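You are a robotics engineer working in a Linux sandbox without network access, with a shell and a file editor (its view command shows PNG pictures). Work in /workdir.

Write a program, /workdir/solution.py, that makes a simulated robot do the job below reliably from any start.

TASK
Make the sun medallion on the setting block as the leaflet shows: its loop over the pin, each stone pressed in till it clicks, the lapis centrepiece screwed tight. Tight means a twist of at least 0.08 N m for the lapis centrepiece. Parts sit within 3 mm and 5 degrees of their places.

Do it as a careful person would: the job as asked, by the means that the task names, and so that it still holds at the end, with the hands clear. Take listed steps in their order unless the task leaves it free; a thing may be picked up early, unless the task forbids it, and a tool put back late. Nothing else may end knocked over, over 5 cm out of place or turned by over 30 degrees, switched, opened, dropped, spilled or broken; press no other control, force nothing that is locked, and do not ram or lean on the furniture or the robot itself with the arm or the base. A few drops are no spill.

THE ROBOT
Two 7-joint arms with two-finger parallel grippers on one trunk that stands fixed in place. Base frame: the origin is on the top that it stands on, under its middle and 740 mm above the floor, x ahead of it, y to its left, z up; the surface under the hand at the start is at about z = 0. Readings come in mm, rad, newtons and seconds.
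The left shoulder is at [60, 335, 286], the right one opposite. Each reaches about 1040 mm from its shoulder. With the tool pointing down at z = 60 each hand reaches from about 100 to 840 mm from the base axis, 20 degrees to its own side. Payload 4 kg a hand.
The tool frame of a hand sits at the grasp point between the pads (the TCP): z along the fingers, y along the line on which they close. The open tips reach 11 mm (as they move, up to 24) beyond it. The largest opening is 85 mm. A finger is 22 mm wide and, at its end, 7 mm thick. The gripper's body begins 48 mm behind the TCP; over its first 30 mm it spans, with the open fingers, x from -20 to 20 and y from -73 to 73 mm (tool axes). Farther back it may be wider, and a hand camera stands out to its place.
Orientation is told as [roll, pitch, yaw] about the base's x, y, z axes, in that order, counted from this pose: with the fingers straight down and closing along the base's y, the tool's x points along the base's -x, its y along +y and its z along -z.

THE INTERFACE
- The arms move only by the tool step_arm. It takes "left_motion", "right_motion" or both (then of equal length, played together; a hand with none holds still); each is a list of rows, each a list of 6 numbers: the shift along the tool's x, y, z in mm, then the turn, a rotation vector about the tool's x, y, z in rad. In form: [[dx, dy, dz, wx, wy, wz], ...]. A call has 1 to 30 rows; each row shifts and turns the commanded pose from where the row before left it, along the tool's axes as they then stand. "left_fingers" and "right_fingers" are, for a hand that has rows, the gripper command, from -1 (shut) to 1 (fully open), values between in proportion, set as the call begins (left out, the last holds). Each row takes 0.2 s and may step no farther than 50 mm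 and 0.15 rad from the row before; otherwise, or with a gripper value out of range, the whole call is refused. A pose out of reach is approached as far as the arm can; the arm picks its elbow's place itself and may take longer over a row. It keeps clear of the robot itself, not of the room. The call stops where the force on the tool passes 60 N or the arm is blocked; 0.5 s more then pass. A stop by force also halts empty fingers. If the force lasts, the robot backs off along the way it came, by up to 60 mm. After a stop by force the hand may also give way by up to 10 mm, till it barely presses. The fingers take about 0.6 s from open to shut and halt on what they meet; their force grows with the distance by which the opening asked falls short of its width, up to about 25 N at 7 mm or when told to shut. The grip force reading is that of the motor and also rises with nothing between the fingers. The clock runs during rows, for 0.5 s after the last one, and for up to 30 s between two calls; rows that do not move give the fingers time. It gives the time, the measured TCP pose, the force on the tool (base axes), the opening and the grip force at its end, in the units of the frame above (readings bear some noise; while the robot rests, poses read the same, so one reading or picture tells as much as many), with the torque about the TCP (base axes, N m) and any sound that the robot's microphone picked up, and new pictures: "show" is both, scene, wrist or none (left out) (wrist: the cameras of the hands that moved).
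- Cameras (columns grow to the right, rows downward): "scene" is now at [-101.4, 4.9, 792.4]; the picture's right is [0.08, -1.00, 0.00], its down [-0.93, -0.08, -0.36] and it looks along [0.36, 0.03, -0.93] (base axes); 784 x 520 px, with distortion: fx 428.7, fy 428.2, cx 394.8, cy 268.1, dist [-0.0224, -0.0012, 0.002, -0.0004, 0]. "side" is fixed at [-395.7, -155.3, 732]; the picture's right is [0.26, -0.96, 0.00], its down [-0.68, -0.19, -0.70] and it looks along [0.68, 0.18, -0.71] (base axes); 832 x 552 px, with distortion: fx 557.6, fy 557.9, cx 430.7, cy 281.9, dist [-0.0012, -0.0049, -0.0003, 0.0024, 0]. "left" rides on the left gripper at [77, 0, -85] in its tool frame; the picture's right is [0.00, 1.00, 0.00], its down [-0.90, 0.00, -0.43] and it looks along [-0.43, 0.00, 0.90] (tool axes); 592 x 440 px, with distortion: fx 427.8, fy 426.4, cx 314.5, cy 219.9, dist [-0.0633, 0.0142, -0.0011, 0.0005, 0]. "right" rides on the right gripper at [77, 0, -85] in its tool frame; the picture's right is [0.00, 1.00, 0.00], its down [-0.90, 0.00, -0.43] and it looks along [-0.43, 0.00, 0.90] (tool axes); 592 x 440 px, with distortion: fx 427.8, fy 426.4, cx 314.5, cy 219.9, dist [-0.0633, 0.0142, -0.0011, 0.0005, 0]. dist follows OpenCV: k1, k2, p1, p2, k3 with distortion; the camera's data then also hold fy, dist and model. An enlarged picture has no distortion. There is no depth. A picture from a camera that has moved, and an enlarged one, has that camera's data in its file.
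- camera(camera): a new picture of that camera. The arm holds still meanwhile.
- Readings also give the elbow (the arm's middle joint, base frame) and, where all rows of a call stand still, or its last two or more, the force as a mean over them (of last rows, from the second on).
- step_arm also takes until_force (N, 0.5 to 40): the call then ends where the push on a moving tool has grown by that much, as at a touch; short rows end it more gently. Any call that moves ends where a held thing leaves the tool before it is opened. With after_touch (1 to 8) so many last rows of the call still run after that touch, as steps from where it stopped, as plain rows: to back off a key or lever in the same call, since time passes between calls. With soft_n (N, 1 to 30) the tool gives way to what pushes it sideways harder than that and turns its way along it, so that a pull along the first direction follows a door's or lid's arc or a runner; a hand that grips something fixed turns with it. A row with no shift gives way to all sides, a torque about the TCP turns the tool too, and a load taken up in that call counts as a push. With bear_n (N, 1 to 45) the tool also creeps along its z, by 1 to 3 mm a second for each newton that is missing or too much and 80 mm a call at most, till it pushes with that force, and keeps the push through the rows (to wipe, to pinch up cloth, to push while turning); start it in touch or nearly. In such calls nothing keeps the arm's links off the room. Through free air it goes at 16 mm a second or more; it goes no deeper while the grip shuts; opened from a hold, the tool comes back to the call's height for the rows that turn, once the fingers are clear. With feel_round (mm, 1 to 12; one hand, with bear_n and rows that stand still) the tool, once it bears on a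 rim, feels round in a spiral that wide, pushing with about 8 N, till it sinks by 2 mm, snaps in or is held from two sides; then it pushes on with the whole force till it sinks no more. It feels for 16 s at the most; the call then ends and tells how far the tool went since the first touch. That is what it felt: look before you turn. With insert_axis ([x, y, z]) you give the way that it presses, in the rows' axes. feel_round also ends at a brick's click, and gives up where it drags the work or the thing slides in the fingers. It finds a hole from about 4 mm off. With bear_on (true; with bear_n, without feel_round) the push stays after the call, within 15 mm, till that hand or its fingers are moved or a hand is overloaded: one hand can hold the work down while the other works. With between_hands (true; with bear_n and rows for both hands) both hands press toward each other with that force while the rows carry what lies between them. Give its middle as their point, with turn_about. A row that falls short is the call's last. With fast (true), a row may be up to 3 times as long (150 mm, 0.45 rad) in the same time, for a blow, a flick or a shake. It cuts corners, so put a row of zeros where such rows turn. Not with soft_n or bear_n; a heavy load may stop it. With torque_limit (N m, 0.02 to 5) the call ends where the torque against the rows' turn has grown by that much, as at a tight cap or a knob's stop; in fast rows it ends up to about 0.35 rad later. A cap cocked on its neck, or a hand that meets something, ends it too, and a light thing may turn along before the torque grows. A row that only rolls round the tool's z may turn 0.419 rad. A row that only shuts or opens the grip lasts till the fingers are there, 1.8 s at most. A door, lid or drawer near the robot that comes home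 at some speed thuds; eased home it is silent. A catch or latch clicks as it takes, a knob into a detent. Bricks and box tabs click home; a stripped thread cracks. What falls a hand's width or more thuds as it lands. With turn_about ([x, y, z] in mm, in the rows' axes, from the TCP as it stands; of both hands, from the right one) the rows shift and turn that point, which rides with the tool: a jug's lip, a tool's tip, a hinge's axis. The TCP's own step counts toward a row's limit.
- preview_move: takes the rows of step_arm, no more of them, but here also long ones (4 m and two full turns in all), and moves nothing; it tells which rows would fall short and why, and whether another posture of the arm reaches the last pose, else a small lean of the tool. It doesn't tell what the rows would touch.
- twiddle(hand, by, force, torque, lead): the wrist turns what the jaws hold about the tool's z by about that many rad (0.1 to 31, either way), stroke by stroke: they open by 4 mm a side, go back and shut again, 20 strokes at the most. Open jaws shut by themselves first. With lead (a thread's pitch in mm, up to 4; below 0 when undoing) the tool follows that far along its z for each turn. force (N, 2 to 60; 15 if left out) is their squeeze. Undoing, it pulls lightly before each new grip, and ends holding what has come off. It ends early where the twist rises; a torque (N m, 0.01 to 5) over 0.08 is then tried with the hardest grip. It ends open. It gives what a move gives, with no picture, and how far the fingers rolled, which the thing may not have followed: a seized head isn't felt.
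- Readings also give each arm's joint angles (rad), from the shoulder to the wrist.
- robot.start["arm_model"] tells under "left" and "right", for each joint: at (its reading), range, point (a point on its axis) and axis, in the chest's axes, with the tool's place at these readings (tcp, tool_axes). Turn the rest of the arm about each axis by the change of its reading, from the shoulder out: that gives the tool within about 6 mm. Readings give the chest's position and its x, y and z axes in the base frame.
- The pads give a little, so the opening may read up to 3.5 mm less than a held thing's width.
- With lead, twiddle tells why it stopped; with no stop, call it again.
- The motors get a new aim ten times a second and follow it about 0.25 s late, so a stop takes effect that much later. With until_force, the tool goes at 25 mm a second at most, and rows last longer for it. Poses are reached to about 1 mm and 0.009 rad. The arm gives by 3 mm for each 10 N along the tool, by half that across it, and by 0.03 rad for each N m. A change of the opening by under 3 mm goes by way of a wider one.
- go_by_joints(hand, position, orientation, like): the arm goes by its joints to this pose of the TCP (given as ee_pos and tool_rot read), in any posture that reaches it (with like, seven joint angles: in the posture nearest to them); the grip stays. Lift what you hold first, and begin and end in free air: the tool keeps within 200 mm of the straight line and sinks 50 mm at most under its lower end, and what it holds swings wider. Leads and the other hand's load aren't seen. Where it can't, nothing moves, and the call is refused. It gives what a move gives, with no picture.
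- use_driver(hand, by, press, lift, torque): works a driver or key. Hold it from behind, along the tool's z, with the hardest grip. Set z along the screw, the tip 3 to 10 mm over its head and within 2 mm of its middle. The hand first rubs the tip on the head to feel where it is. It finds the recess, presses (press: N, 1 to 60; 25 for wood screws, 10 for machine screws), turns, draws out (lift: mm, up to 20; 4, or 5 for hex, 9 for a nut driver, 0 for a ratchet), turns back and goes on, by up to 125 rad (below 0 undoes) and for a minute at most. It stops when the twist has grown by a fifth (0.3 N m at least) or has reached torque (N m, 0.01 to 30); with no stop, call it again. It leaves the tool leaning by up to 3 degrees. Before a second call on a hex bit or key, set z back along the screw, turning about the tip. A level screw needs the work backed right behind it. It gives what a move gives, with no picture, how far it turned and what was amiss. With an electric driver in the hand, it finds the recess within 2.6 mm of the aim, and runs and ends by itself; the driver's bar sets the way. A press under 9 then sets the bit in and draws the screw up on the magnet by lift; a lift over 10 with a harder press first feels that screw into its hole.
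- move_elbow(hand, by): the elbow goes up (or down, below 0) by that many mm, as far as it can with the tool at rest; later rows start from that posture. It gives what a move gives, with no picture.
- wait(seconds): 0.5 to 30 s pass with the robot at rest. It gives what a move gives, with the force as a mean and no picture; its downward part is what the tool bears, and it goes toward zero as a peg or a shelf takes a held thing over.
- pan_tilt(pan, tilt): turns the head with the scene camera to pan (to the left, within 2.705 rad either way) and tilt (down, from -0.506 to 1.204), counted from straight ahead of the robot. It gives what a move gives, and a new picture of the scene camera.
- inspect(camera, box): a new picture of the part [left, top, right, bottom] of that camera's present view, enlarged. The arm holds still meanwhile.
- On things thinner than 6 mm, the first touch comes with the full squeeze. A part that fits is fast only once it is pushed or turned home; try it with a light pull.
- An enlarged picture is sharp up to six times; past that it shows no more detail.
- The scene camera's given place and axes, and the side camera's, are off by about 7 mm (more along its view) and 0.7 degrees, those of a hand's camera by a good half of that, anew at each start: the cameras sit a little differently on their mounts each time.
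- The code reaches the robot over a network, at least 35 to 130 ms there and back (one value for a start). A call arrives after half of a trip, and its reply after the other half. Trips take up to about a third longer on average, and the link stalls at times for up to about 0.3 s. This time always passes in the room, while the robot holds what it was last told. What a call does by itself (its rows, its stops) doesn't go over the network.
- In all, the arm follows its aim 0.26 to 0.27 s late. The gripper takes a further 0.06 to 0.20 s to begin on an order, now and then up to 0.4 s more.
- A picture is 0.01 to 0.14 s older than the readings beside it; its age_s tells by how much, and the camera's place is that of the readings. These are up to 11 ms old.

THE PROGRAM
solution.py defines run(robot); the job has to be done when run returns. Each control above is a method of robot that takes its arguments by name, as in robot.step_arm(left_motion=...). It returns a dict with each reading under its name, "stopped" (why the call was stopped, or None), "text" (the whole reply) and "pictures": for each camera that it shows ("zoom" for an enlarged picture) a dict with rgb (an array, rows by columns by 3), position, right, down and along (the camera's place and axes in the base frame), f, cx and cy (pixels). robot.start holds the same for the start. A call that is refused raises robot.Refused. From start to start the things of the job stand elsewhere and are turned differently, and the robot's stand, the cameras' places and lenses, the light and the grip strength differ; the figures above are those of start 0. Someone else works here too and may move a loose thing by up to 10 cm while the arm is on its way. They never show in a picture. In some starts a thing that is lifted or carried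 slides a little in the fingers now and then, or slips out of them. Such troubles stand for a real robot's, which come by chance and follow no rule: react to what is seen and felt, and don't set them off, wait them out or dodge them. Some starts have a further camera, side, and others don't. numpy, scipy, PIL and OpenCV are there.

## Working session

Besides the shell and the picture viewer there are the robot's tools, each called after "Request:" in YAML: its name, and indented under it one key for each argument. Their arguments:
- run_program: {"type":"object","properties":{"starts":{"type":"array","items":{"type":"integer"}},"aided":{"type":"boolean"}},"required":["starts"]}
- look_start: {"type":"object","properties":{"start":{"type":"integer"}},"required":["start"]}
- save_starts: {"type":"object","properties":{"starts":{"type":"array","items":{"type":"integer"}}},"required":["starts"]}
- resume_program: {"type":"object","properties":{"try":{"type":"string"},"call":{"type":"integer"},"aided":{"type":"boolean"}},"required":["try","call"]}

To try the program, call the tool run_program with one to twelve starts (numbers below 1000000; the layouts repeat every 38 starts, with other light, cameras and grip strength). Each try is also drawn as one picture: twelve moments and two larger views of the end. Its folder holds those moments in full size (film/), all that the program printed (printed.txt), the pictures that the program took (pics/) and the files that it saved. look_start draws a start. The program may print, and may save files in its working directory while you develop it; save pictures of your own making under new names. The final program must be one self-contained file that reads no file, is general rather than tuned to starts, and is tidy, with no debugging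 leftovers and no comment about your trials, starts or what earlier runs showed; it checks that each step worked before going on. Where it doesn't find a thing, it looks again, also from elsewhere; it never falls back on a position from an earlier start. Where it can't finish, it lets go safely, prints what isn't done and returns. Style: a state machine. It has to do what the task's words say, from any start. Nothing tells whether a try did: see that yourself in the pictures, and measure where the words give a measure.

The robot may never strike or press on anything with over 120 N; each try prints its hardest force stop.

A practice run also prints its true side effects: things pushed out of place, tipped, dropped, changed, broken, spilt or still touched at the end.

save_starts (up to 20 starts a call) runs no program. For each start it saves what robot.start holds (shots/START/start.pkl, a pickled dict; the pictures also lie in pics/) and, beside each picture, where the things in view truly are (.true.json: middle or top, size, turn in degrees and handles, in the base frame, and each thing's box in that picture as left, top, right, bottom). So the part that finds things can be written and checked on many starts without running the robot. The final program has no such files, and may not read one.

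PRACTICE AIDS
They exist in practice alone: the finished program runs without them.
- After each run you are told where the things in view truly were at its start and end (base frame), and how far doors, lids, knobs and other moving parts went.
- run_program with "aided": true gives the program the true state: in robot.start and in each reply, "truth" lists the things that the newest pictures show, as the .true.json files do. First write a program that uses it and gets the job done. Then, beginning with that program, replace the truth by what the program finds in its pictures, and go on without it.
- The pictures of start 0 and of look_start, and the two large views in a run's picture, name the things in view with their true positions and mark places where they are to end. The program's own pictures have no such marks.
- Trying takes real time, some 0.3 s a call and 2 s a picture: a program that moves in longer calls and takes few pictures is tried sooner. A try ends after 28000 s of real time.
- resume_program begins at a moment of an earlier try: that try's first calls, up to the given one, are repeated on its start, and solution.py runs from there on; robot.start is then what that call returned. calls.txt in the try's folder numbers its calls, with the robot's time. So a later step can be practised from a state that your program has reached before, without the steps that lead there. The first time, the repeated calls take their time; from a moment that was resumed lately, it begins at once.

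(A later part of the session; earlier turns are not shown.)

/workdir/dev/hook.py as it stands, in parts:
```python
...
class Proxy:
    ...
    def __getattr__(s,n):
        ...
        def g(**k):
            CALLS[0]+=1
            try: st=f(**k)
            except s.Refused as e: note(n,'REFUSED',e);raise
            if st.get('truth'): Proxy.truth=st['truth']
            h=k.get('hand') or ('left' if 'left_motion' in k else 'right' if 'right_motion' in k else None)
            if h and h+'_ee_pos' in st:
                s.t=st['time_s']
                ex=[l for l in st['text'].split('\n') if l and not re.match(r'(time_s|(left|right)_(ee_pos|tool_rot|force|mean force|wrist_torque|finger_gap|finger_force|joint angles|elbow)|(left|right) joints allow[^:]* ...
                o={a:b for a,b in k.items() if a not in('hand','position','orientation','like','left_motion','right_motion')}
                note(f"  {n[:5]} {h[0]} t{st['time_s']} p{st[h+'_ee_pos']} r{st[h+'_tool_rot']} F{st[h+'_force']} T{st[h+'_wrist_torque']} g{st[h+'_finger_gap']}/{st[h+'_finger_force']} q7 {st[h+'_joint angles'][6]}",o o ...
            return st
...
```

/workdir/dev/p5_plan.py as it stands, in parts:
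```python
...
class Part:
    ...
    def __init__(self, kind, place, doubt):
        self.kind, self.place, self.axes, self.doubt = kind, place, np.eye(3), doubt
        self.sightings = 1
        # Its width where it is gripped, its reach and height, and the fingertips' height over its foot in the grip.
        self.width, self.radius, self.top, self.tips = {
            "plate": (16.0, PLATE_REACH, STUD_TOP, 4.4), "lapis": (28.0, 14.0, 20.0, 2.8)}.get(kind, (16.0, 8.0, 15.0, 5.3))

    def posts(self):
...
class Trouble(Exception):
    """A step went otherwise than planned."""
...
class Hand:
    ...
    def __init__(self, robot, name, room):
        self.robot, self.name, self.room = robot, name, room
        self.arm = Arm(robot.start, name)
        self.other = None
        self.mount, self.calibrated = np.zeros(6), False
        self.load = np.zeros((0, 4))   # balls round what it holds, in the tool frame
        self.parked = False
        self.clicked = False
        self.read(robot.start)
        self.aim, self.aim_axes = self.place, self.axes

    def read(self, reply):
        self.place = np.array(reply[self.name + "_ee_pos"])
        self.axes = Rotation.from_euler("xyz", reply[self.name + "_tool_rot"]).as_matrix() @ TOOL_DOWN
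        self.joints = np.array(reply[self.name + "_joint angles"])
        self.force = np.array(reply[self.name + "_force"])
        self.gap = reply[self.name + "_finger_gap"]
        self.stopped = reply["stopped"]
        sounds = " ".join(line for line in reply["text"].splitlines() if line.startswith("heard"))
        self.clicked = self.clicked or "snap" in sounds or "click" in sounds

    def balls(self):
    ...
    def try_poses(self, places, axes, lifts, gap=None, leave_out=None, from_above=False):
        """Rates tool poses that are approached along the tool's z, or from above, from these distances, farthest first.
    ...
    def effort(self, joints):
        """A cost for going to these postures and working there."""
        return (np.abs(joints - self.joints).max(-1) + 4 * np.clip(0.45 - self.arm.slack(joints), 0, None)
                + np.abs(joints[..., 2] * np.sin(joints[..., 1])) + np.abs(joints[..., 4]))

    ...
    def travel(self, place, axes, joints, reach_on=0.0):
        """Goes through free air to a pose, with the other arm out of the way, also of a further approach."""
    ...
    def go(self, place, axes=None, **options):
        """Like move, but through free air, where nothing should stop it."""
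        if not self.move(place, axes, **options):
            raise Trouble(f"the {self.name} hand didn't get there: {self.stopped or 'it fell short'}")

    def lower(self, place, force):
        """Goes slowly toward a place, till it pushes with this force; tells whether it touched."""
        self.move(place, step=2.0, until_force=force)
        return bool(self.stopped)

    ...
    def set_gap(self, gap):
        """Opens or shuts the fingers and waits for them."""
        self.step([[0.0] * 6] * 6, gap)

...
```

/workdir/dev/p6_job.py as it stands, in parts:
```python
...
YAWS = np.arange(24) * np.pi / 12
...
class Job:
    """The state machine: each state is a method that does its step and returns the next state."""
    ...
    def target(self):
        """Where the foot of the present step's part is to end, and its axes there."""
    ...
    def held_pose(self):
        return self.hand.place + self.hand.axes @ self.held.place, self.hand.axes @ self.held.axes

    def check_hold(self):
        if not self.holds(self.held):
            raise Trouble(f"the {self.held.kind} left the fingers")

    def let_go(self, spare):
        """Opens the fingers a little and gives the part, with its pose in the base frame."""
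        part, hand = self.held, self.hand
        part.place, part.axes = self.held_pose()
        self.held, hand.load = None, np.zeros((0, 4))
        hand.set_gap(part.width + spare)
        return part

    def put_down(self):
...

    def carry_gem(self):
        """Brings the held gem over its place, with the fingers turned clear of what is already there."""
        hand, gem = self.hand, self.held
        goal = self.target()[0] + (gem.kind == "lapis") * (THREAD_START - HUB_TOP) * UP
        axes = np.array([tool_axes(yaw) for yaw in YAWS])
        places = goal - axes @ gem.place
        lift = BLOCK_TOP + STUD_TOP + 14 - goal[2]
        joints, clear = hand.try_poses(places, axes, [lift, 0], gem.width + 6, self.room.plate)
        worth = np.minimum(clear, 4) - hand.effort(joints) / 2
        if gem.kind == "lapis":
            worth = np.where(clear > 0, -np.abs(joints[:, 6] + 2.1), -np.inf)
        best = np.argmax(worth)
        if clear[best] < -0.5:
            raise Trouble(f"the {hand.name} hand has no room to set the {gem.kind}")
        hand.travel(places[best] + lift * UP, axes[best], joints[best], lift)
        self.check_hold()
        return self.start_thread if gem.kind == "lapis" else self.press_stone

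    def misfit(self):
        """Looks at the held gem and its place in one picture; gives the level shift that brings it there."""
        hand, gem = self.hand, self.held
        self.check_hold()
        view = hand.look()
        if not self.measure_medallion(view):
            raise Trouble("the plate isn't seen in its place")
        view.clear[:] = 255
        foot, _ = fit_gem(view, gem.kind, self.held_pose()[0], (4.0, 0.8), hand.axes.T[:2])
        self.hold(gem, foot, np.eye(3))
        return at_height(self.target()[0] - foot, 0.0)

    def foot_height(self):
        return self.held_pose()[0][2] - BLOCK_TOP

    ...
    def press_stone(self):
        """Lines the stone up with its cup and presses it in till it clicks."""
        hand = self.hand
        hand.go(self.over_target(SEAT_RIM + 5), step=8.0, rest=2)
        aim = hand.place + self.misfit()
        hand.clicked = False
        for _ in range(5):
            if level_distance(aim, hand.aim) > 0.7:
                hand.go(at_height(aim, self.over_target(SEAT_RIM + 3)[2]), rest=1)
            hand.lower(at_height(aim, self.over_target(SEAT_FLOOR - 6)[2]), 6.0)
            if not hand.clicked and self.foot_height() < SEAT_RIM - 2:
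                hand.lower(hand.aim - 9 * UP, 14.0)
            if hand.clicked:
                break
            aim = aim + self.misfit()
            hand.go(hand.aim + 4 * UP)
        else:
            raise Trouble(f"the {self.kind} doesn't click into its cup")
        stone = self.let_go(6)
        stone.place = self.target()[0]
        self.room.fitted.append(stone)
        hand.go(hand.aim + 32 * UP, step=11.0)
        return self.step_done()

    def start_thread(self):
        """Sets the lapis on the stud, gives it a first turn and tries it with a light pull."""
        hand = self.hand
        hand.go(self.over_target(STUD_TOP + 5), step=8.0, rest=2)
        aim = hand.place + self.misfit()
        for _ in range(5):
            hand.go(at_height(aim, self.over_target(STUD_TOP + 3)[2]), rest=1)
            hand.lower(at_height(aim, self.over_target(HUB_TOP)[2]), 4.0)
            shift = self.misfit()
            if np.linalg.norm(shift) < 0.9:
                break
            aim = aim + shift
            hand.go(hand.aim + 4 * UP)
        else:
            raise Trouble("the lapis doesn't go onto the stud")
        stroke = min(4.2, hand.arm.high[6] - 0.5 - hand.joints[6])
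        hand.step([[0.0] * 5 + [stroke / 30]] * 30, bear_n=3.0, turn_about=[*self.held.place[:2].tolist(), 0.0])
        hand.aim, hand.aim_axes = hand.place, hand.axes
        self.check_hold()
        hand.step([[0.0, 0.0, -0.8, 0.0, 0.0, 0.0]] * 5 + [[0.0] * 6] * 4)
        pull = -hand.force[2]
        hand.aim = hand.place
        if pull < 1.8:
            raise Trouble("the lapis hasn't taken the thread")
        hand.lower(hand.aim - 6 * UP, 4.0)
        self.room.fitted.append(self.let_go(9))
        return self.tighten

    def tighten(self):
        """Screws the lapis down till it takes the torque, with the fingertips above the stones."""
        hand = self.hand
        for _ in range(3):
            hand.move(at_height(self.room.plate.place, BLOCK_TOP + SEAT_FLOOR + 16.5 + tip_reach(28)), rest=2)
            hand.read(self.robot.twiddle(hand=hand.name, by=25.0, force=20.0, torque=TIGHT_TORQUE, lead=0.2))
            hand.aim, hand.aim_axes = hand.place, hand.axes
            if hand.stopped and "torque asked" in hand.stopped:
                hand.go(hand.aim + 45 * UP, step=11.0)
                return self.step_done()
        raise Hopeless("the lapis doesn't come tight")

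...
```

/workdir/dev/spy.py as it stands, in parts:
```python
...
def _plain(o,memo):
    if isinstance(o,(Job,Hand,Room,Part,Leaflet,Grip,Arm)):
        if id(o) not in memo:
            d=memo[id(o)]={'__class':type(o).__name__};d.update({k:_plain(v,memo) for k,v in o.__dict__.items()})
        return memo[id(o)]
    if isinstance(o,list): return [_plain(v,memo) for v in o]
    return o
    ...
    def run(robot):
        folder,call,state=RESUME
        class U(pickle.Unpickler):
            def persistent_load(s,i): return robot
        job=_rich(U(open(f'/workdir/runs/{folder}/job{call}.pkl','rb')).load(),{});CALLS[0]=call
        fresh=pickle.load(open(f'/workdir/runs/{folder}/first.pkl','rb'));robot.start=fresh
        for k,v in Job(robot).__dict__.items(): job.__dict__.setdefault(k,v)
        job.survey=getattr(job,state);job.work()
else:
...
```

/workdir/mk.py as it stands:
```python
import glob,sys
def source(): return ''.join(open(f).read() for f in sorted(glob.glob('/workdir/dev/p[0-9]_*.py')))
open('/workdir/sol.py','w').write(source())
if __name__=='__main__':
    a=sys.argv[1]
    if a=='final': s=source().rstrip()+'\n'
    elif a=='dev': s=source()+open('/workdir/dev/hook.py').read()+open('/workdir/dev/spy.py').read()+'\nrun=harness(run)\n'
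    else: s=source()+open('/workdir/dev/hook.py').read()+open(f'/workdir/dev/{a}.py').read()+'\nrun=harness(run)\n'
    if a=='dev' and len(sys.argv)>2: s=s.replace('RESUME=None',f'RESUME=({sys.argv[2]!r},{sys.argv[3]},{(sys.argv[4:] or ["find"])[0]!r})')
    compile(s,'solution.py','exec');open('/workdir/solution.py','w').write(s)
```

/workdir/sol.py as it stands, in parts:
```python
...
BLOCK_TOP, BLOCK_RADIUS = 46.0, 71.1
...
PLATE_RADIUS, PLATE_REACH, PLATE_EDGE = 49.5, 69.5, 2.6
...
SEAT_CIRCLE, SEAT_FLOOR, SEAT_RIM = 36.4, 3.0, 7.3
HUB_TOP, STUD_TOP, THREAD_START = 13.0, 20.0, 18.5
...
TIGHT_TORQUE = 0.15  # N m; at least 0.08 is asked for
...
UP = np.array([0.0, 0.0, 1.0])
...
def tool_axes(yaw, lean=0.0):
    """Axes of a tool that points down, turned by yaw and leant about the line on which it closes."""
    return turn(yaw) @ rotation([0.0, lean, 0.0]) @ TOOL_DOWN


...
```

View /workdir/v/a.png

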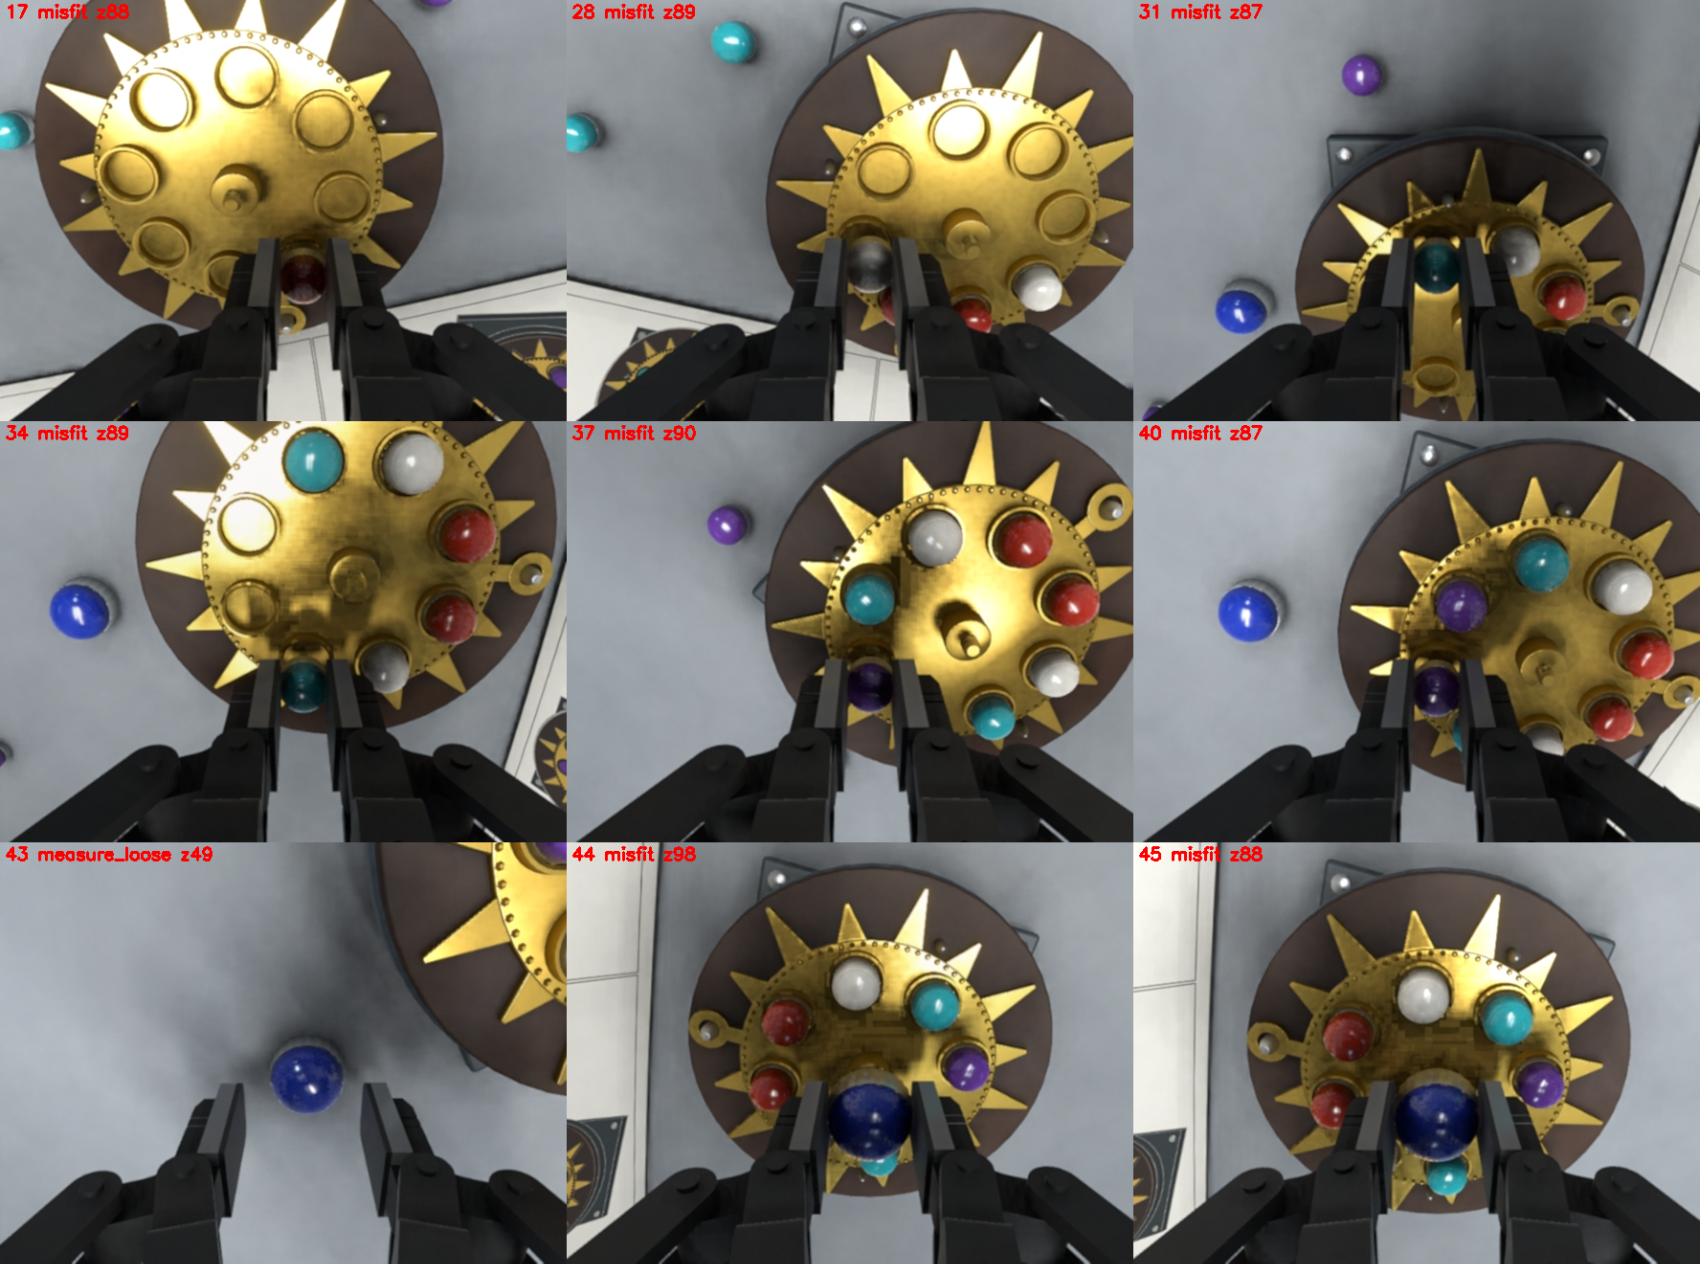

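```bash
cd /workdir; cat dev/ex.py; for f in 8 9 10; do echo "--- e$f"; cat dev/e$f.py; done; ls runs; for r in 011 012 013; do echo == $r; grep -v "^  *>" runs/$r*/trace.txt | tail -22 | cut -c1-330; done
```

```text
def goto(h,place,axes,reach_on=0):
    q,c=h.try_poses(place,axes,[0])
    h.travel(np.array(place,float),axes,q[0],reach_on)
def yawof(ax): return np.arctan2(ax[1,0],ax[0,0])
def best(h,p,z,yaws,gap,lift=80):
    A=np.array([tool_axes(y) for y in yaws]);q,c=h.try_poses(np.tile(at_height(p,z),(len(A),1)),A,[lift,30,0],gap,p)
    return A[np.argmax(np.minimum(c,8)-h.effort(q))]
--- e8
def goto(h,place,axes,reach_on=0):
    q,c=h.try_poses(place,axes,[0])
    h.travel(np.array(place,float),axes,q[0],reach_on)
def yawof(ax): return np.arctan2(ax[1,0],ax[0,0])
def best(h,p,z,yaws,gap,lift=80):
    A=np.array([tool_axes(y) for y in yaws]);q,c=h.try_poses(np.tile(at_height(p,z),(len(A),1)),A,[lift,30,0],gap,p)
    return A[np.argmax(np.minimum(c,8)-h.effort(q))]
def run(robot):
    room,L,R,_=restore(robot,'/workdir/runs/008_start10/s3.pkl','/workdir/shots/10/start.pkl');CALLS[0]=154
    C=np.array([434.6,65.3,46]);P=np.array([319,34,0.])
    A=tool_axes(np.radians(100))
    goto(L,at_height(P,110),A);L.set_gap(42);L.look(P+9*UP,30)
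    L.move(at_height(P,60),step=15);L.look(P+9*UP,25)
    L.move(at_height(P,26),step=4,rest=2);L.look(P+9*UP,22)
    L.set_gap(0);say('gap',L.gap,L.place);L.look(P+9*UP,22);L.move(at_height(P,110),step=15,rest=2);L.look(L.place-16*UP,22)
    room.loose=[l for l in room.loose if level_distance(l[1],P)>5]
    A=tool_axes(np.radians(150))
    goto(L,at_height(C,105),A);L.move(at_height(C,96),step=3,rest=2);L.look();L.look(C+25*UP,22)
    keep('s4',room,L,R)
    L.move(at_height(C,70),step=1,until_force=3);say('touch',L.place,L.force,L.said[-50:]);L.look(C+25*UP,22)
    for i in range(3):
        st=robot.twiddle(hand='left',by=6.3,force=20,torque=0.12,lead=1.0);L.read(st);say('tw',L.place,L.gap,L.stopped);L.look(C+25*UP,22)
        print([l for l in st['text'].split('\n') if not l.startswith(('left_','right_'))])
--- e9
def goto(h,place,axes,reach_on=0):
    q,c=h.try_poses(place,axes,[0])
    h.travel(np.array(place,float),axes,q[0],reach_on)
def yawof(ax): return np.arctan2(ax[1,0],ax[0,0])
def best(h,p,z,yaws,gap,lift=80):
    A=np.array([tool_axes(y) for y in yaws]);q,c=h.try_poses(np.tile(at_height(p,z),(len(A),1)),A,[lift,30,0],gap,p)
    return A[np.argmax(np.minimum(c,8)-h.effort(q))]
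def run(robot):
    room,L,R,_=restore(robot,'/workdir/runs/011_start10/s4.pkl','/workdir/shots/10/start.pkl');CALLS[0]=177
    C=np.array([434.6,65.3,46])
    for i in range(3):
        st=robot.twiddle(hand='left',by=14,force=20,torque=0.12,lead=1.0);L.read(st);say('tw',L.place,L.gap,L.stopped);L.look(C+22*UP,22)
        print([l for l in st['text'].split('\n') if not l.startswith(('left_','right_','chest','head '))],[k for k in st if not k.startswith(('left_','right_'))])
        if st['fingers rolled']<13: break
    L.aim,L.aim_axes=L.place,L.axes
    L.set_gap(0)
    for i in range(10):
        L.step([[0,0,0,0,0,0.01]]+[[0.]*6]*2);say(L.place,robot.r.wait(seconds=0.5)['left_wrist_torque'],yawof(L.axes))
        if abs(float(re.findall(r'left_wrist_torque: \[.*, (.*)\]',L.said)[0]))>0.15: break
    L.set_gap(42)
--- e10
def goto(h,place,axes,reach_on=0):
    q,c=h.try_poses(place,axes,[0])
    h.travel(np.array(place,float),axes,q[0],reach_on)
def yawof(ax): return np.arctan2(ax[1,0],ax[0,0])
def best(h,p,z,yaws,gap,lift=80):
    A=np.array([tool_axes(y) for y in yaws]);q,c=h.try_poses(np.tile(at_height(p,z),(len(A),1)),A,[lift,30,0],gap,p)
    return A[np.argmax(np.minimum(c,8)-h.effort(q))]
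def run(robot):
    room,L,R,_=restore(robot,'/workdir/runs/008_start10/s3.pkl','/workdir/shots/10/start.pkl');CALLS[0]=154
    L.set_gap(50)
    for P,r in(((319,34),24),((241,-59),18),((370,-80),18)):
        P=at_height(P,0);head=np.arctan2(*(P-L.arm.shoulder)[1::-1])
        goto(L,at_height(P,110),tool_axes(head+np.pi-2.2));L.look(P+7*UP,30)
        L.move(at_height(P,45),step=20,rest=1);L.look(P+7*UP,r)
        for i in range(3):
            L.step([[0,0,0,0,0,-0.37]]*4+[[0.]*6]);L.look(P+7*UP,r)
        L.aim,L.aim_axes=L.place,L.axes;L.move(at_height(P,110));L.look()
003_start1
004_start10
005_start10
006_start10
007_start10
008_start10
009_start10
010_start10
011_start10
012_start10
013_start10
014_start10
== 011
[162]   step_ l t215.2 p[319.2, 34.1, 26.9] r[-0.002, -0.004, 1.746] F[0.9, -0.2, -0.6] T[0.0, 0.02, 0.01] g27.1/21.6 q7 0.506 {'left_fingers': -1.0}  
[162] gap 27.10 [319.2  34.1  26.9]
[163]    pic 3 run
[164]   step_ l t217.4 p[318.1, 34.7, 110.3] r[-0.002, -0.004, 1.746] F[-0.4, -0.2, 0.2] T[0.02, -0.01, 0.01] g27.1/21.2 q7 0.508   
[165]    pic 4 run
[166]   go_by l t220.1 p[435.1, 65.7, 104.8] r[-0.004, 0.003, 2.616] F[0.8, -0.7, 0.5] T[0.01, 0.0, 0.0] g27.1/21.8 q7 -0.094   
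[167]   step_ l t221.9 p[434.2, 65.2, 95.8] r[-0.004, 0.002, 2.616] F[0.7, -0.2, -1.0] T[0.02, 0.0, 0.02] g27.1/21.7 q7 -0.094   
[168]    pic 5 run
[169]    pic 6 run
[169] kept s4 at call 169
[170]   step_ l t224.1 p[434.8, 65.0, 91.4] r[-0.004, 0.002, 2.616] F[-0.5, -0.5, 0.3] T[-0.01, -0.02, 0.01] g27.1/21.2 q7 -0.094 {'until_force': 3} stopped in row 8 (left hand): touch 
[170] touch [434.8  65.   91.4] [-0.5 -0.5  0.3] es on the row's line, as far along as the tool got
[171]    pic 7 run
[172]   twidd l t246.4 p[434.9, 65.9, 89.9] r[-0.003, -0.005, -0.537] F[0.1, -0.9, -0.4] T[0.02, 0.02, 0.01] g41.6/0.1 q7 2.396 {'by': 6.3, 'force': 20, 'torque': 0.12, 'lead': 1.0}  ['fingers rolled: 6.301', 'strokes: 3']
[172] tw [434.9  65.9  89.9] 41.60 None
[173]    pic 8 run
[174]   twidd l t278.5 p[434.6, 66.0, 88.9] r[-0.002, -0.004, -0.553] F[-0.6, 0.3, -0.9] T[0.0, 0.0, 0.01] g41.6/0.1 q7 2.398 {'by': 6.3, 'force': 20, 'torque': 0.12, 'lead': 1.0}  ['fingers rolled: 6.301', 'strokes: 3']
[174] tw [434.6  66.   88.9] 41.60 None
[175]    pic 9 run
[176]   twidd l t310.3 p[434.2, 65.6, 88.5] r[-0.005, 0.002, -0.573] F[0.5, -0.1, 0.3] T[0.0, 0.0, -0.01] g41.6/0.0 q7 2.41 {'by': 6.3, 'force': 20, 'torque': 0.12, 'lead': 1.0}  ['fingers rolled: 6.301', 'strokes: 3']
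[176] tw [434.2  65.6  88.5] 41.60 None
[177]    pic 10 run
== 012
[178]   twidd l t337.0 p[434.0, 66.2, 88.0] r[-0.003, 0.005, -0.084] F[-0.6, 0.5, 0.1] T[-0.01, 0.03, -0.02] g41.5/0.0 q7 2.005 {'by': 14, 'force': 20, 'torque': 0.12, 'lead': 1.0} the twist at the wrist rose to the torque asked for ['fingers rolled: 2.985', 'strokes: 3', 'stopped: the twist at the wrist rose to the torque asked
[178] tw [434.   66.2  88. ] 41.50 the twist at the wrist rose to the torque asked for
[179]    pic 0 run
[180]   step_ l t339.2 p[433.8, 65.7, 88.2] r[-0.005, 0.005, -0.084] F[-0.2, -0.1, 0.3] T[-0.02, -0.01, -0.03] g27.1/22.0 q7 2.005 {'left_fingers': -1.0}  
[181]   step_ l t340.4 p[433.9, 65.7, 88.2] r[-0.005, 0.005, -0.092] F[-0.5, 0.3, -0.5] T[-0.04, -0.01, 0.03] g27.1/21.5 q7 2.011   
[181] [433.9  65.7  88.2] [-0.02, 0.01, 0.05] 3.05
[182]   step_ l t342.6 p[433.8, 65.7, 88.2] r[-0.005, 0.005, -0.1] F[0.4, 0.6, 0.8] T[0.0, 0.04, 0.04] g27.1/21.7 q7 2.018   
[182] [433.8  65.7  88.2] [0.01, -0.01, 0.03] 3.04
[183]   step_ l t344.9 p[433.9, 65.8, 88.2] r[-0.005, 0.005, -0.107] F[-0.1, -0.9, -0.5] T[0.0, 0.0, 0.04] g27.1/21.5 q7 2.025   
[183] [433.9  65.8  88.2] [-0.01, 0.03, 0.06] 3.03
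[184]   step_ l t347.1 p[433.8, 65.7, 88.2] r[-0.005, 0.005, -0.119] F[0.9, -0.1, 1.5] T[-0.02, -0.02, 0.06] g27.1/21.8 q7 2.033   
[184] [433.8  65.7  88.2] [-0.03, 0.01, 0.02] 3.02
[185]   step_ l t349.3 p[433.9, 66.0, 88.2] r[-0.005, 0.005, -0.126] F[0.5, 1.4, 1.0] T[0.01, 0.01, 0.14] g27.1/21.3 q7 2.04   
[185] [433.9  66.   88.2] [-0.03, 0.01, 0.16] 3.02
[186]   step_ l t351.5 p[433.8, 66.0, 88.2] r[-0.005, 0.003, -0.136] F[1.6, 0.1, -0.4] T[0.02, -0.01, 0.09] g27.1/21.6 q7 2.046   
[186] [433.8  66.   88.2] [-0.01, -0.01, 0.13] 3.01
[187]   step_ l t353.8 p[433.8, 66.1, 88.2] r[-0.005, 0.003, -0.15] F[0.3, 0.7, 0.6] T[0.02, 0.01, 0.17] g27.1/21.7 q7 2.056   
[187] [433.8  66.1  88.2] [-0.02, 0.01, 0.12] 2.99
[188]   step_ l t357.2 p[433.8, 66.1, 88.1] r[-0.005, 0.003, -0.15] F[-0.1, -1.0, 0.0] T[0.04, 0.0, -0.02] g42.7/0.0 q7 2.056 {'left_fingers': -0.0117647058823529}  
== 013
[172]    pic 7 run
[173]   step_ l t238.4 p[241.0, -59.5, 45.8] r[0.002, 0.0, 1.286] F[-0.5, 0.3, -0.6] T[0.02, -0.06, -0.02] g50.0/0.1 q7 1.105   
[174]    pic 8 run
[175]   step_ l t240.3 p[240.7, -59.3, 44.4] r[0.002, -0.002, 2.77] F[-0.4, -0.6, 0.5] T[-0.01, -0.01, 0.02] g50.0/0.0 q7 0.141   
[176]    pic 9 run
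[177]   step_ l t242.9 p[241.2, -58.5, 44.9] r[0.003, 0.0, -2.033] F[0.7, -0.1, 0.8] T[0.0, -0.01, 0.03] g50.0/0.0 q7 -1.293   
[178]    pic 10 run
[179]   step_ l t244.4 p[241.3, -59.2, 109.9] r[0.004, -0.002, -2.037] F[-0.4, -0.5, -1.0] T[0.0, 0.02, 0.02] g50.0/0.0 q7 -1.428   
[180]    pic 11 run
[181]   go_by l t255.7 p[369.9, -79.7, 169.5] r[0.002, 0.002, 0.019] F[0.5, -0.5, -0.1] T[-0.01, -0.02, -0.02] g50.0/0.1 q7 2.171   
[182]   go_by l t256.9 p[370.1, -79.8, 109.9] r[0.002, 0.002, 0.021] F[0.2, 0.3, 0.3] T[0.0, -0.01, -0.01] g50.0/0.0 q7 2.218   
[183]    pic 12 run
[184]   step_ l t258.5 p[369.4, -79.6, 45.0] r[0.002, 0.002, 0.019] F[-0.9, 0.2, -0.1] T[-0.03, -0.03, -0.01] g50.0/0.1 q7 2.208   
[185]    pic 13 run
[186]   step_ l t260.5 p[370.5, -79.8, 45.9] r[0.002, 0.002, 1.499] F[0.4, -0.3, -0.7] T[0.01, 0.0, -0.01] g50.0/0.0 q7 1.213   
[187]    pic 14 run
[188]   step_ l t262.7 p[370.3, -80.5, 46.1] r[0.002, 0.0, 2.976] F[0.6, -0.9, 0.5] T[0.0, -0.01, 0.01] g50.0/0.1 q7 0.035   
[189]    pic 15 run
[190]   step_ l t265.0 p[370.0, -80.3, 44.7] r[0.002, 0.0, -1.824] F[-0.6, -0.6, 0.0] T[0.01, 0.0, 0.03] g50.0/0.0 q7 -1.361   
[191]    pic 16 run
[192]   step_ l t266.4 p[368.8, -79.3, 111.4] r[0.003, 0.0, -1.826] F[-0.8, 0.2, 1.2] T[-0.02, 0.0, -0.01] g50.0/0.0 q7 -1.401   
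[193]    pic 17 run
```

```bash
cd /workdir; python3 - <<'E'
import re
def sub(f,a,b,c=1):
    s=open(f).read();assert a in s,(f,a);open(f,'w').write(s.replace(a,b,c))
P5,P6='dev/p5_plan.py','dev/p6_job.py'
sub(P5,'''            "plate": (16.0, PLATE_REACH, STUD_TOP, 4.4), "lapis": (28.0, 14.0, 20.0, 2.8)}.get(kind, (16.0, 8.0, 15.0, 5.3))
''','''            "plate": (16.0, PLATE_REACH, STUD_TOP, 4.4), "lapis": (28.0, 14.0, 20.0, 2.8),
            "turquoise": (16.0, 8.0, 15.0, 6.8)}.get(kind, (16.0, 8.0, 15.0, 5.3))
''')
sub(P5,'''        self.clicked = False
        self.read''','''        self.sounds = []               # what was heard while it moved and hasn't been dealt with
        self.read''')
sub(P5,'''        sounds = " ".join(line for line in reply["text"].splitlines() if line.startswith("heard"))
        self.clicked = self.clicked or "snap" in sounds or "click" in sounds
''','''        for line in reply["text"].splitlines():
            if line.startswith("heard:"):
                self.sounds += line[6:].replace(",", " ").split()

    def heard(self, sound):
        """How often a sound was heard since the last asking."""
        count = self.sounds.count(sound)
        self.sounds = [other for other in self.sounds if other != sound]
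        return count
''')
s=open(P6).read()
a=s.index('    def carry_gem');b=s.index('    def misfit')
s=s[:a]+'''    def seat_axes(self, seat):
        """Upright tool axes for working at a seat: the fingers close toward the plate's middle, clear of its neighbours."""
        bearing = np.arctan2(*(seat - self.room.plate.place)[1::-1])
        return np.array([tool_axes(bearing + side + nudge) for side in (-np.pi / 2, np.pi / 2) for nudge in (0, -0.13, 0.13)])

    def carry_gem(self):
        """Brings the held gem over its place, with the fingers turned clear of what is already there."""
        hand, gem = self.hand, self.held
        lapis = gem.kind == "lapis"
        goal = self.target()[0] + lapis * (THREAD_START - HUB_TOP) * UP
        axes = np.array([tool_axes(yaw) for yaw in YAWS]) if lapis else self.seat_axes(goal)
        places = goal - axes @ gem.place
        lift = BLOCK_TOP + STUD_TOP + 14 - goal[2]
        joints, clear = hand.try_poses(places, axes, [lift, 0], gem.width + 6, self.room.plate)
        if lapis:
            worth = np.where(clear > 0, -np.abs(joints[:, 6] + hand.arm.side), -np.inf)
        else:
            worth = np.minimum(clear, 5) - hand.effort(joints) / 2
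        best = np.argmax(worth)
        if clear[best] < -2:
            raise Trouble(f"the {hand.name} hand has no room to set the {gem.kind}")
        hand.travel(places[best] + lift * UP, axes[best], joints[best], lift)
        self.check_hold()
        return self.start_thread if lapis else self.press_stone

'''+s[b:]
s=s.replace('''        hand.clicked = False
''','''        hand.heard("snap")
''').replace('''            if not hand.clicked and self.foot_height() < SEAT_RIM - 2:
                hand.lower(hand.aim - 9 * UP, 14.0)
            if hand.clicked:
''','''            if "snap" not in hand.sounds and self.foot_height() < SEAT_RIM - 2:
                hand.lower(hand.aim - 9 * UP, 14.0)
            if hand.heard("snap"):
''')
a=s.index('        stroke = min(4.2');b=s.index('    def tighten')
s=s[:a]+'''        hand.go(hand.aim - 0.7 * UP)
        self.turned = 0.0
        self.room.fitted.append(self.release())
        self.twiddle(2 * np.pi, 1.0)
        return self.tighten

    def twiddle(self, by, lead):
        """Turns the lapis stroke by stroke; tells whether it came to take the torque."""
        hand = self.hand
        reply = self.robot.twiddle(hand=hand.name, by=by, force=20.0, torque=TIGHT_TORQUE, lead=lead)
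        hand.read(reply)
        hand.aim, hand.aim_axes = hand.place, hand.axes
        self.turned += reply["fingers rolled"]
        return bool(hand.stopped) and "torque asked" in hand.stopped

'''+s[b:]
s=s.replace('''            hand.read(self.robot.twiddle(hand=hand.name, by=25.0, force=20.0, torque=TIGHT_TORQUE, lead=0.2))
            hand.aim, hand.aim_axes = hand.place, hand.axes
            if hand.stopped and "torque asked" in hand.stopped:
''','''            if self.twiddle(20.0, 0.2):
''')
s=s.replace('''    def let_go(self, spare):
        """Opens the fingers a little and gives the part, with its pose in the base frame."""
        part, hand = self.held, self.hand
        part.place, part.axes = self.held_pose()
        self.held, hand.load = None, np.zeros((0, 4))
        hand.set_gap(part.width + spare)
        return part
''','''    def release(self):
        """Notes that the held part stays where it is; gives it, with its pose in the base frame."""
        part = self.held
        part.place, part.axes = self.held_pose()
        self.held, self.hand.load = None, np.zeros((0, 4))
        return part

    def let_go(self, spare):
        """Opens the fingers a little and gives the part."""
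        part = self.release()
        self.hand.set_gap(part.width + spare)
        return part
''')
open(P6,'w').write(s)
sub('dev/hook.py','''q7 {st[h+'_joint angles'][6]}"''','''q7 {st[h+'_joint angles'][6]}"+(f" {st[h+'_joint angles']} el{st[h+'_elbow']}" if n=='twiddle' else '')''')
sub('dev/spy.py','''        for k,v in Job(robot).__dict__.items(): job.__dict__.setdefault(k,v)
''','''        new=Job(robot)
        for o,n in [(job,new),(job.room,new.room)]+list(zip(job.hands,new.hands)):
            for k,v in n.__dict__.items(): o.__dict__.setdefault(k,v)
''')
E
python3 mk.py dev 014_start10 163; cat > tr.sh <<'E'
#!/bin/bash
# tr.sh RUN [from-call] [to-call]
f=$(ls -d /workdir/runs/$(printf %03d $1)_*)
awk -v a=${2:-0} -v b=${3:-99999} '{n=substr($1,2)+0; if(n>=a&&n<=b) print}' $f/trace.txt | sed -E "s/T\[[^]]*\] //; s/\{'(left|right)_fingers': (-?[0-9.]{1,4})[0-9]*\}/fing \2/; s/ +/ /g" | cut -c1-${W:-250}
E
chmod +x tr.sh
```

```text
(no output)
```

Request:
resume_program:
  try: "014_start10"
  call: 163

```text
start 10: the program ran to its end; ended at 280 s after 0 calls; force stops 0; side effects: none; picture: runs/015_start10/film.png
truly, at the start (base frame, mm): brass sun plate middle [416.0, 298.0, 10.0], turned -2.0 degrees; carnelian stone middle [356.0, 92.0, 7.0], turned 18.0 degrees; carnelian stone middle [442.0, -254.0, 7.0], turned -1.0 degrees; howlite stone middle [390.0, -268.0, 7.0], turned 66.0 degrees; howlite stone middle [370.0, -80.0, 7.0], turned 18.0 degrees; turquoise stone middle [399.0, -35.0, 7.0], turned -89.0 degrees; turquoise stone middle [453.0, -99.0, 7.0], turned -144.0 degrees; amethyst stone middle [241.0, -59.0, 7.0], turned 2.0 degrees; amethyst stone middle [391.0, 153.0, 7.0], turned 129.0 degrees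; lapis centrepiece middle [319.0, 34.0, 10.0], turned -122.0 degrees; leaflet middle [636.0, 65.0, 133.0], turned -90.0 degrees
truly, at the end (base frame, mm): brass sun plate middle [436.0, 66.0, 56.0], turned -91.0 degrees; carnelian stone middle [470.0, 79.0, 56.0], turned 18.0 degrees; carnelian stone middle [469.0, 51.0, 56.0], turned -63.0 degrees; howlite stone middle [449.0, 32.0, 56.0], turned 138.0 degrees; howlite stone middle [451.0, 99.0, 56.0], turned 17.0 degrees; turquoise stone middle [422.0, 100.0, 56.0], turned -89.0 degrees; turquoise stone middle [421.0, 32.0, 56.0], turned -144.0 degrees; amethyst stone middle [402.0, 80.0, 56.0], turned -43.0 degrees; amethyst stone middle [402.0, 52.0, 56.0], turned 115.0 degrees; lapis centrepiece middle [319.0, 34.0, 10.0], turned -122.0 degrees; leaflet middle [636.0, 65.0, 133.0], turned -90.0 degrees
Traceback (most recent call last):
  File "solution.py", line 1691, in run
    try: f(p)
         ~^^^
  File "solution.py", line 1766, in run
    job.survey=getattr(job,state);job.work()
                                  ~~~~~~~~^^
  File "solution.py", line 1048, in work
    state = state()
  File "solution.py", line 1709, in g
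    if name in('find','inspect'): snap(self)
                                  ~~~~^^^^^^
  File "solution.py", line 1716, in snap
    b=io.BytesIO();P(b).dump(_plain(job,{}));open(f'job{CALLS[0]}.pkl','wb').write(b.getvalue())
                   ~~~~~~~~~^^^^^^^^^^^^^^^^
_pickle.PicklingError: Can't pickle <class '<run_path>.Job'>: import of module '<run_path>' failed
[163] calls 163 pics 0 sim 0 real 0 cpu 1
```

```bash
cd /workdir; sed -i "s/for k,v in o.__dict__.items()})/for k,v in o.__dict__.items() if k!='survey'})/" dev/spy.py; grep -n "survey'" dev/spy.py; python3 mk.py dev 014_start10 163
```

```text
16:            d=memo[id(o)]={'__class':type(o).__name__};d.update({k:_plain(v,memo) for k,v in o.__dict__.items() if k!='survey'})
```

Request:
resume_program:
  try: "014_start10"
  call: 163

```text
start 10: the program ran to its end; ended at 403 s after 24 calls; force stops 0; side effects: none; picture: runs/016_start10/film.png
truly, at the start (base frame, mm): brass sun plate middle [416.0, 298.0, 10.0], turned -2.0 degrees; carnelian stone middle [356.0, 92.0, 7.0], turned 18.0 degrees; carnelian stone middle [442.0, -254.0, 7.0], turned -1.0 degrees; howlite stone middle [390.0, -268.0, 7.0], turned 66.0 degrees; howlite stone middle [370.0, -80.0, 7.0], turned 18.0 degrees; turquoise stone middle [399.0, -35.0, 7.0], turned -89.0 degrees; turquoise stone middle [453.0, -99.0, 7.0], turned -144.0 degrees; amethyst stone middle [241.0, -59.0, 7.0], turned 2.0 degrees; amethyst stone middle [391.0, 153.0, 7.0], turned 129.0 degrees; lapis centrepiece middle [319.0, 34.0, 10.0], turned -122.0 degrees; leaflet middle [636.0, 65.0, 133.0], turned -90.0 degrees
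truly, at the end (base frame, mm): brass sun plate middle [435.0, 65.0, 56.0], turned -91.0 degrees; carnelian stone middle [469.0, 79.0, 56.0], turned 18.0 degrees; carnelian stone middle [469.0, 51.0, 56.0], turned -63.0 degrees; howlite stone middle [449.0, 31.0, 56.0], turned 139.0 degrees; howlite stone middle [450.0, 99.0, 56.0], turned 17.0 degrees; turquoise stone middle [422.0, 99.0, 56.0], turned -89.0 degrees; turquoise stone middle [421.0, 32.0, 56.0], turned -144.0 degrees; amethyst stone middle [402.0, 80.0, 56.0], turned -43.0 degrees; amethyst stone middle [401.0, 52.0, 56.0], turned 115.0 degrees; lapis centrepiece middle [435.0, 65.0, 69.0], turned -74.0 degrees
[186] The medallion is finished.
[187] calls 187 pics 6 sim 402.6 real 116 cpu 1
```

```bash
cd /workdir; W=420 ./tr.sh 16 172
```

```text
[172] step_ r t293.9 p[319.6, 35.0, 26.9] r[-0.004, 0.0, -2.096] F[-0.2, 0.0, -0.8] g28.2/22.0 q7 0.094 fing -1.0 
[173] step_ r t295.7 p[319.4, 35.9, 106.9] r[-0.004, 0.0, -2.096] F[-0.3, -0.2, -0.4] g28.2/22.2 q7 0.089 
[173] == carry_gem ('lapis', None)
[174] go_by r t299.2 p[436.4, 66.7, 106.3] r[-0.002, -0.001, -1.311] F[-0.8, -0.4, -0.9] g28.2/21.4 q7 1.03 
[174] == start_thread ('lapis', None)
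[175] step_ r t300.6 p[436.4, 66.8, 97.9] r[-0.002, -0.001, -1.311] F[-0.1, -1.4, -1.4] g28.2/21.9 q7 1.028 
[176] pic 3 misfit
[176] > fit_plate ([436.02 65.8 46. ] [ 0. 0. -0.81] 0.825)
[176] > fit_gem ([436.52 65.93 71. ] 1.595)
[176] > misfit [-0.5 -0.13 0. ]
[177] step_ r t301.7 p[435.8, 66.7, 96.1] r[-0.002, -0.001, -1.311] F[-0.1, 0.6, -0.2] g28.2/22.3 q7 1.028 
[178] step_ r t303.6 p[435.4, 66.9, 89.2] r[-0.002, -0.001, -1.311] F[0.4, 0.2, 0.2] g28.2/21.9 q7 1.026 {'until_force': 4.0} stopped in row 6 (right hand): touch 
[179] pic 4 misfit
[179] > fit_plate ([436.03 66.05 46. ] [ 0. 0. -0.98] 0.799)
[179] > fit_gem ([435.75 66.1 62.3 ] 1.538)
[179] > misfit [ 0.27 -0.05 0. ]
[180] step_ r t304.5 p[435.4, 66.9, 89.2] r[-0.002, -0.001, -1.311] F[0.5, -0.5, -0.4] g28.2/21.4 q7 1.026 
[181] twidd r t326.7 p[434.7, 65.3, 88.1] r[-0.004, 0.0, 1.835] F[-0.3, 0.4, 0.0] g42.3/0.1 q7 -1.747 [1.129, 0.82, 0.567, 1.464, -0.487, 0.995, -1.747] el[196.2, -50.5, 569.2] {'by': 6.283185307179586, 'force': 20.0, 'torque': 0.15, 'lead': 1.0} ['fingers rolled: 6.283', 'strokes: 3']
[181] == tighten ('lapis', None)
[182] step_ r t327.9 p[435.8, 66.2, 88.9] r[-0.004, 0.0, 1.835] F[0.2, 0.1, -1.0] g42.3/0.1 q7 -1.749 
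[183] twidd r t395.0 p[435.0, 64.9, 87.3] r[-0.009, -0.007, 2.649] F[0.1, 0.5, -0.1] g42.5/0.1 q7 -1.148 [0.923, 0.773, 0.208, 1.459, -0.194, 0.923, -1.148] el[244.1, -99.3, 584.6] {'by': 20.0, 'force': 20.0, 'torque': 0.15, 'lead': 0.2} the twist at the wrist rose to the torque asked for ['fingers rolled: 12.217', 'strokes: 6', 'stopped: the twist at the wrist rose to the torque asked for']
[184] step_ r t396.6 p[434.0, 65.9, 133.5] r[-0.01, -0.007, 2.649] F[1.1, -0.1, -0.5] g42.5/0.1 q7 -1.166 
[184] == inspect 
[185] step_ r t398.7 p[434.1, 65.9, 133.3] r[-0.01, -0.007, 2.649] F[-0.3, -0.5, -0.4] g85.3/0.0 q7 -1.166 fing 1.0 
[186] pic 5 inspect
[186] > fit_plate ([434.42 65.8 46. ] [ 0. 0. -0.79] 0.863)
[186] > kind_at carnelian
[186] > kind_at carnelian
[186] > kind_at howlite
[186] > kind_at howlite
[186] > kind_at turquoise
[186] > kind_at turquoise
[186] > kind_at amethyst
[186] > kind_at amethyst
[186] > kind_at lapis
[186] !! The medallion is finished.
[187] go_by r t402.6 p[185.6, -298.3, 439.8] r[-0.002, -0.003, 2.335] F[-0.1, 0.1, -0.4] g85.3/0.0 q7 -1.157 
```

```bash
cd /workdir; python3 mk.py dev
```

```text
(no output)
```

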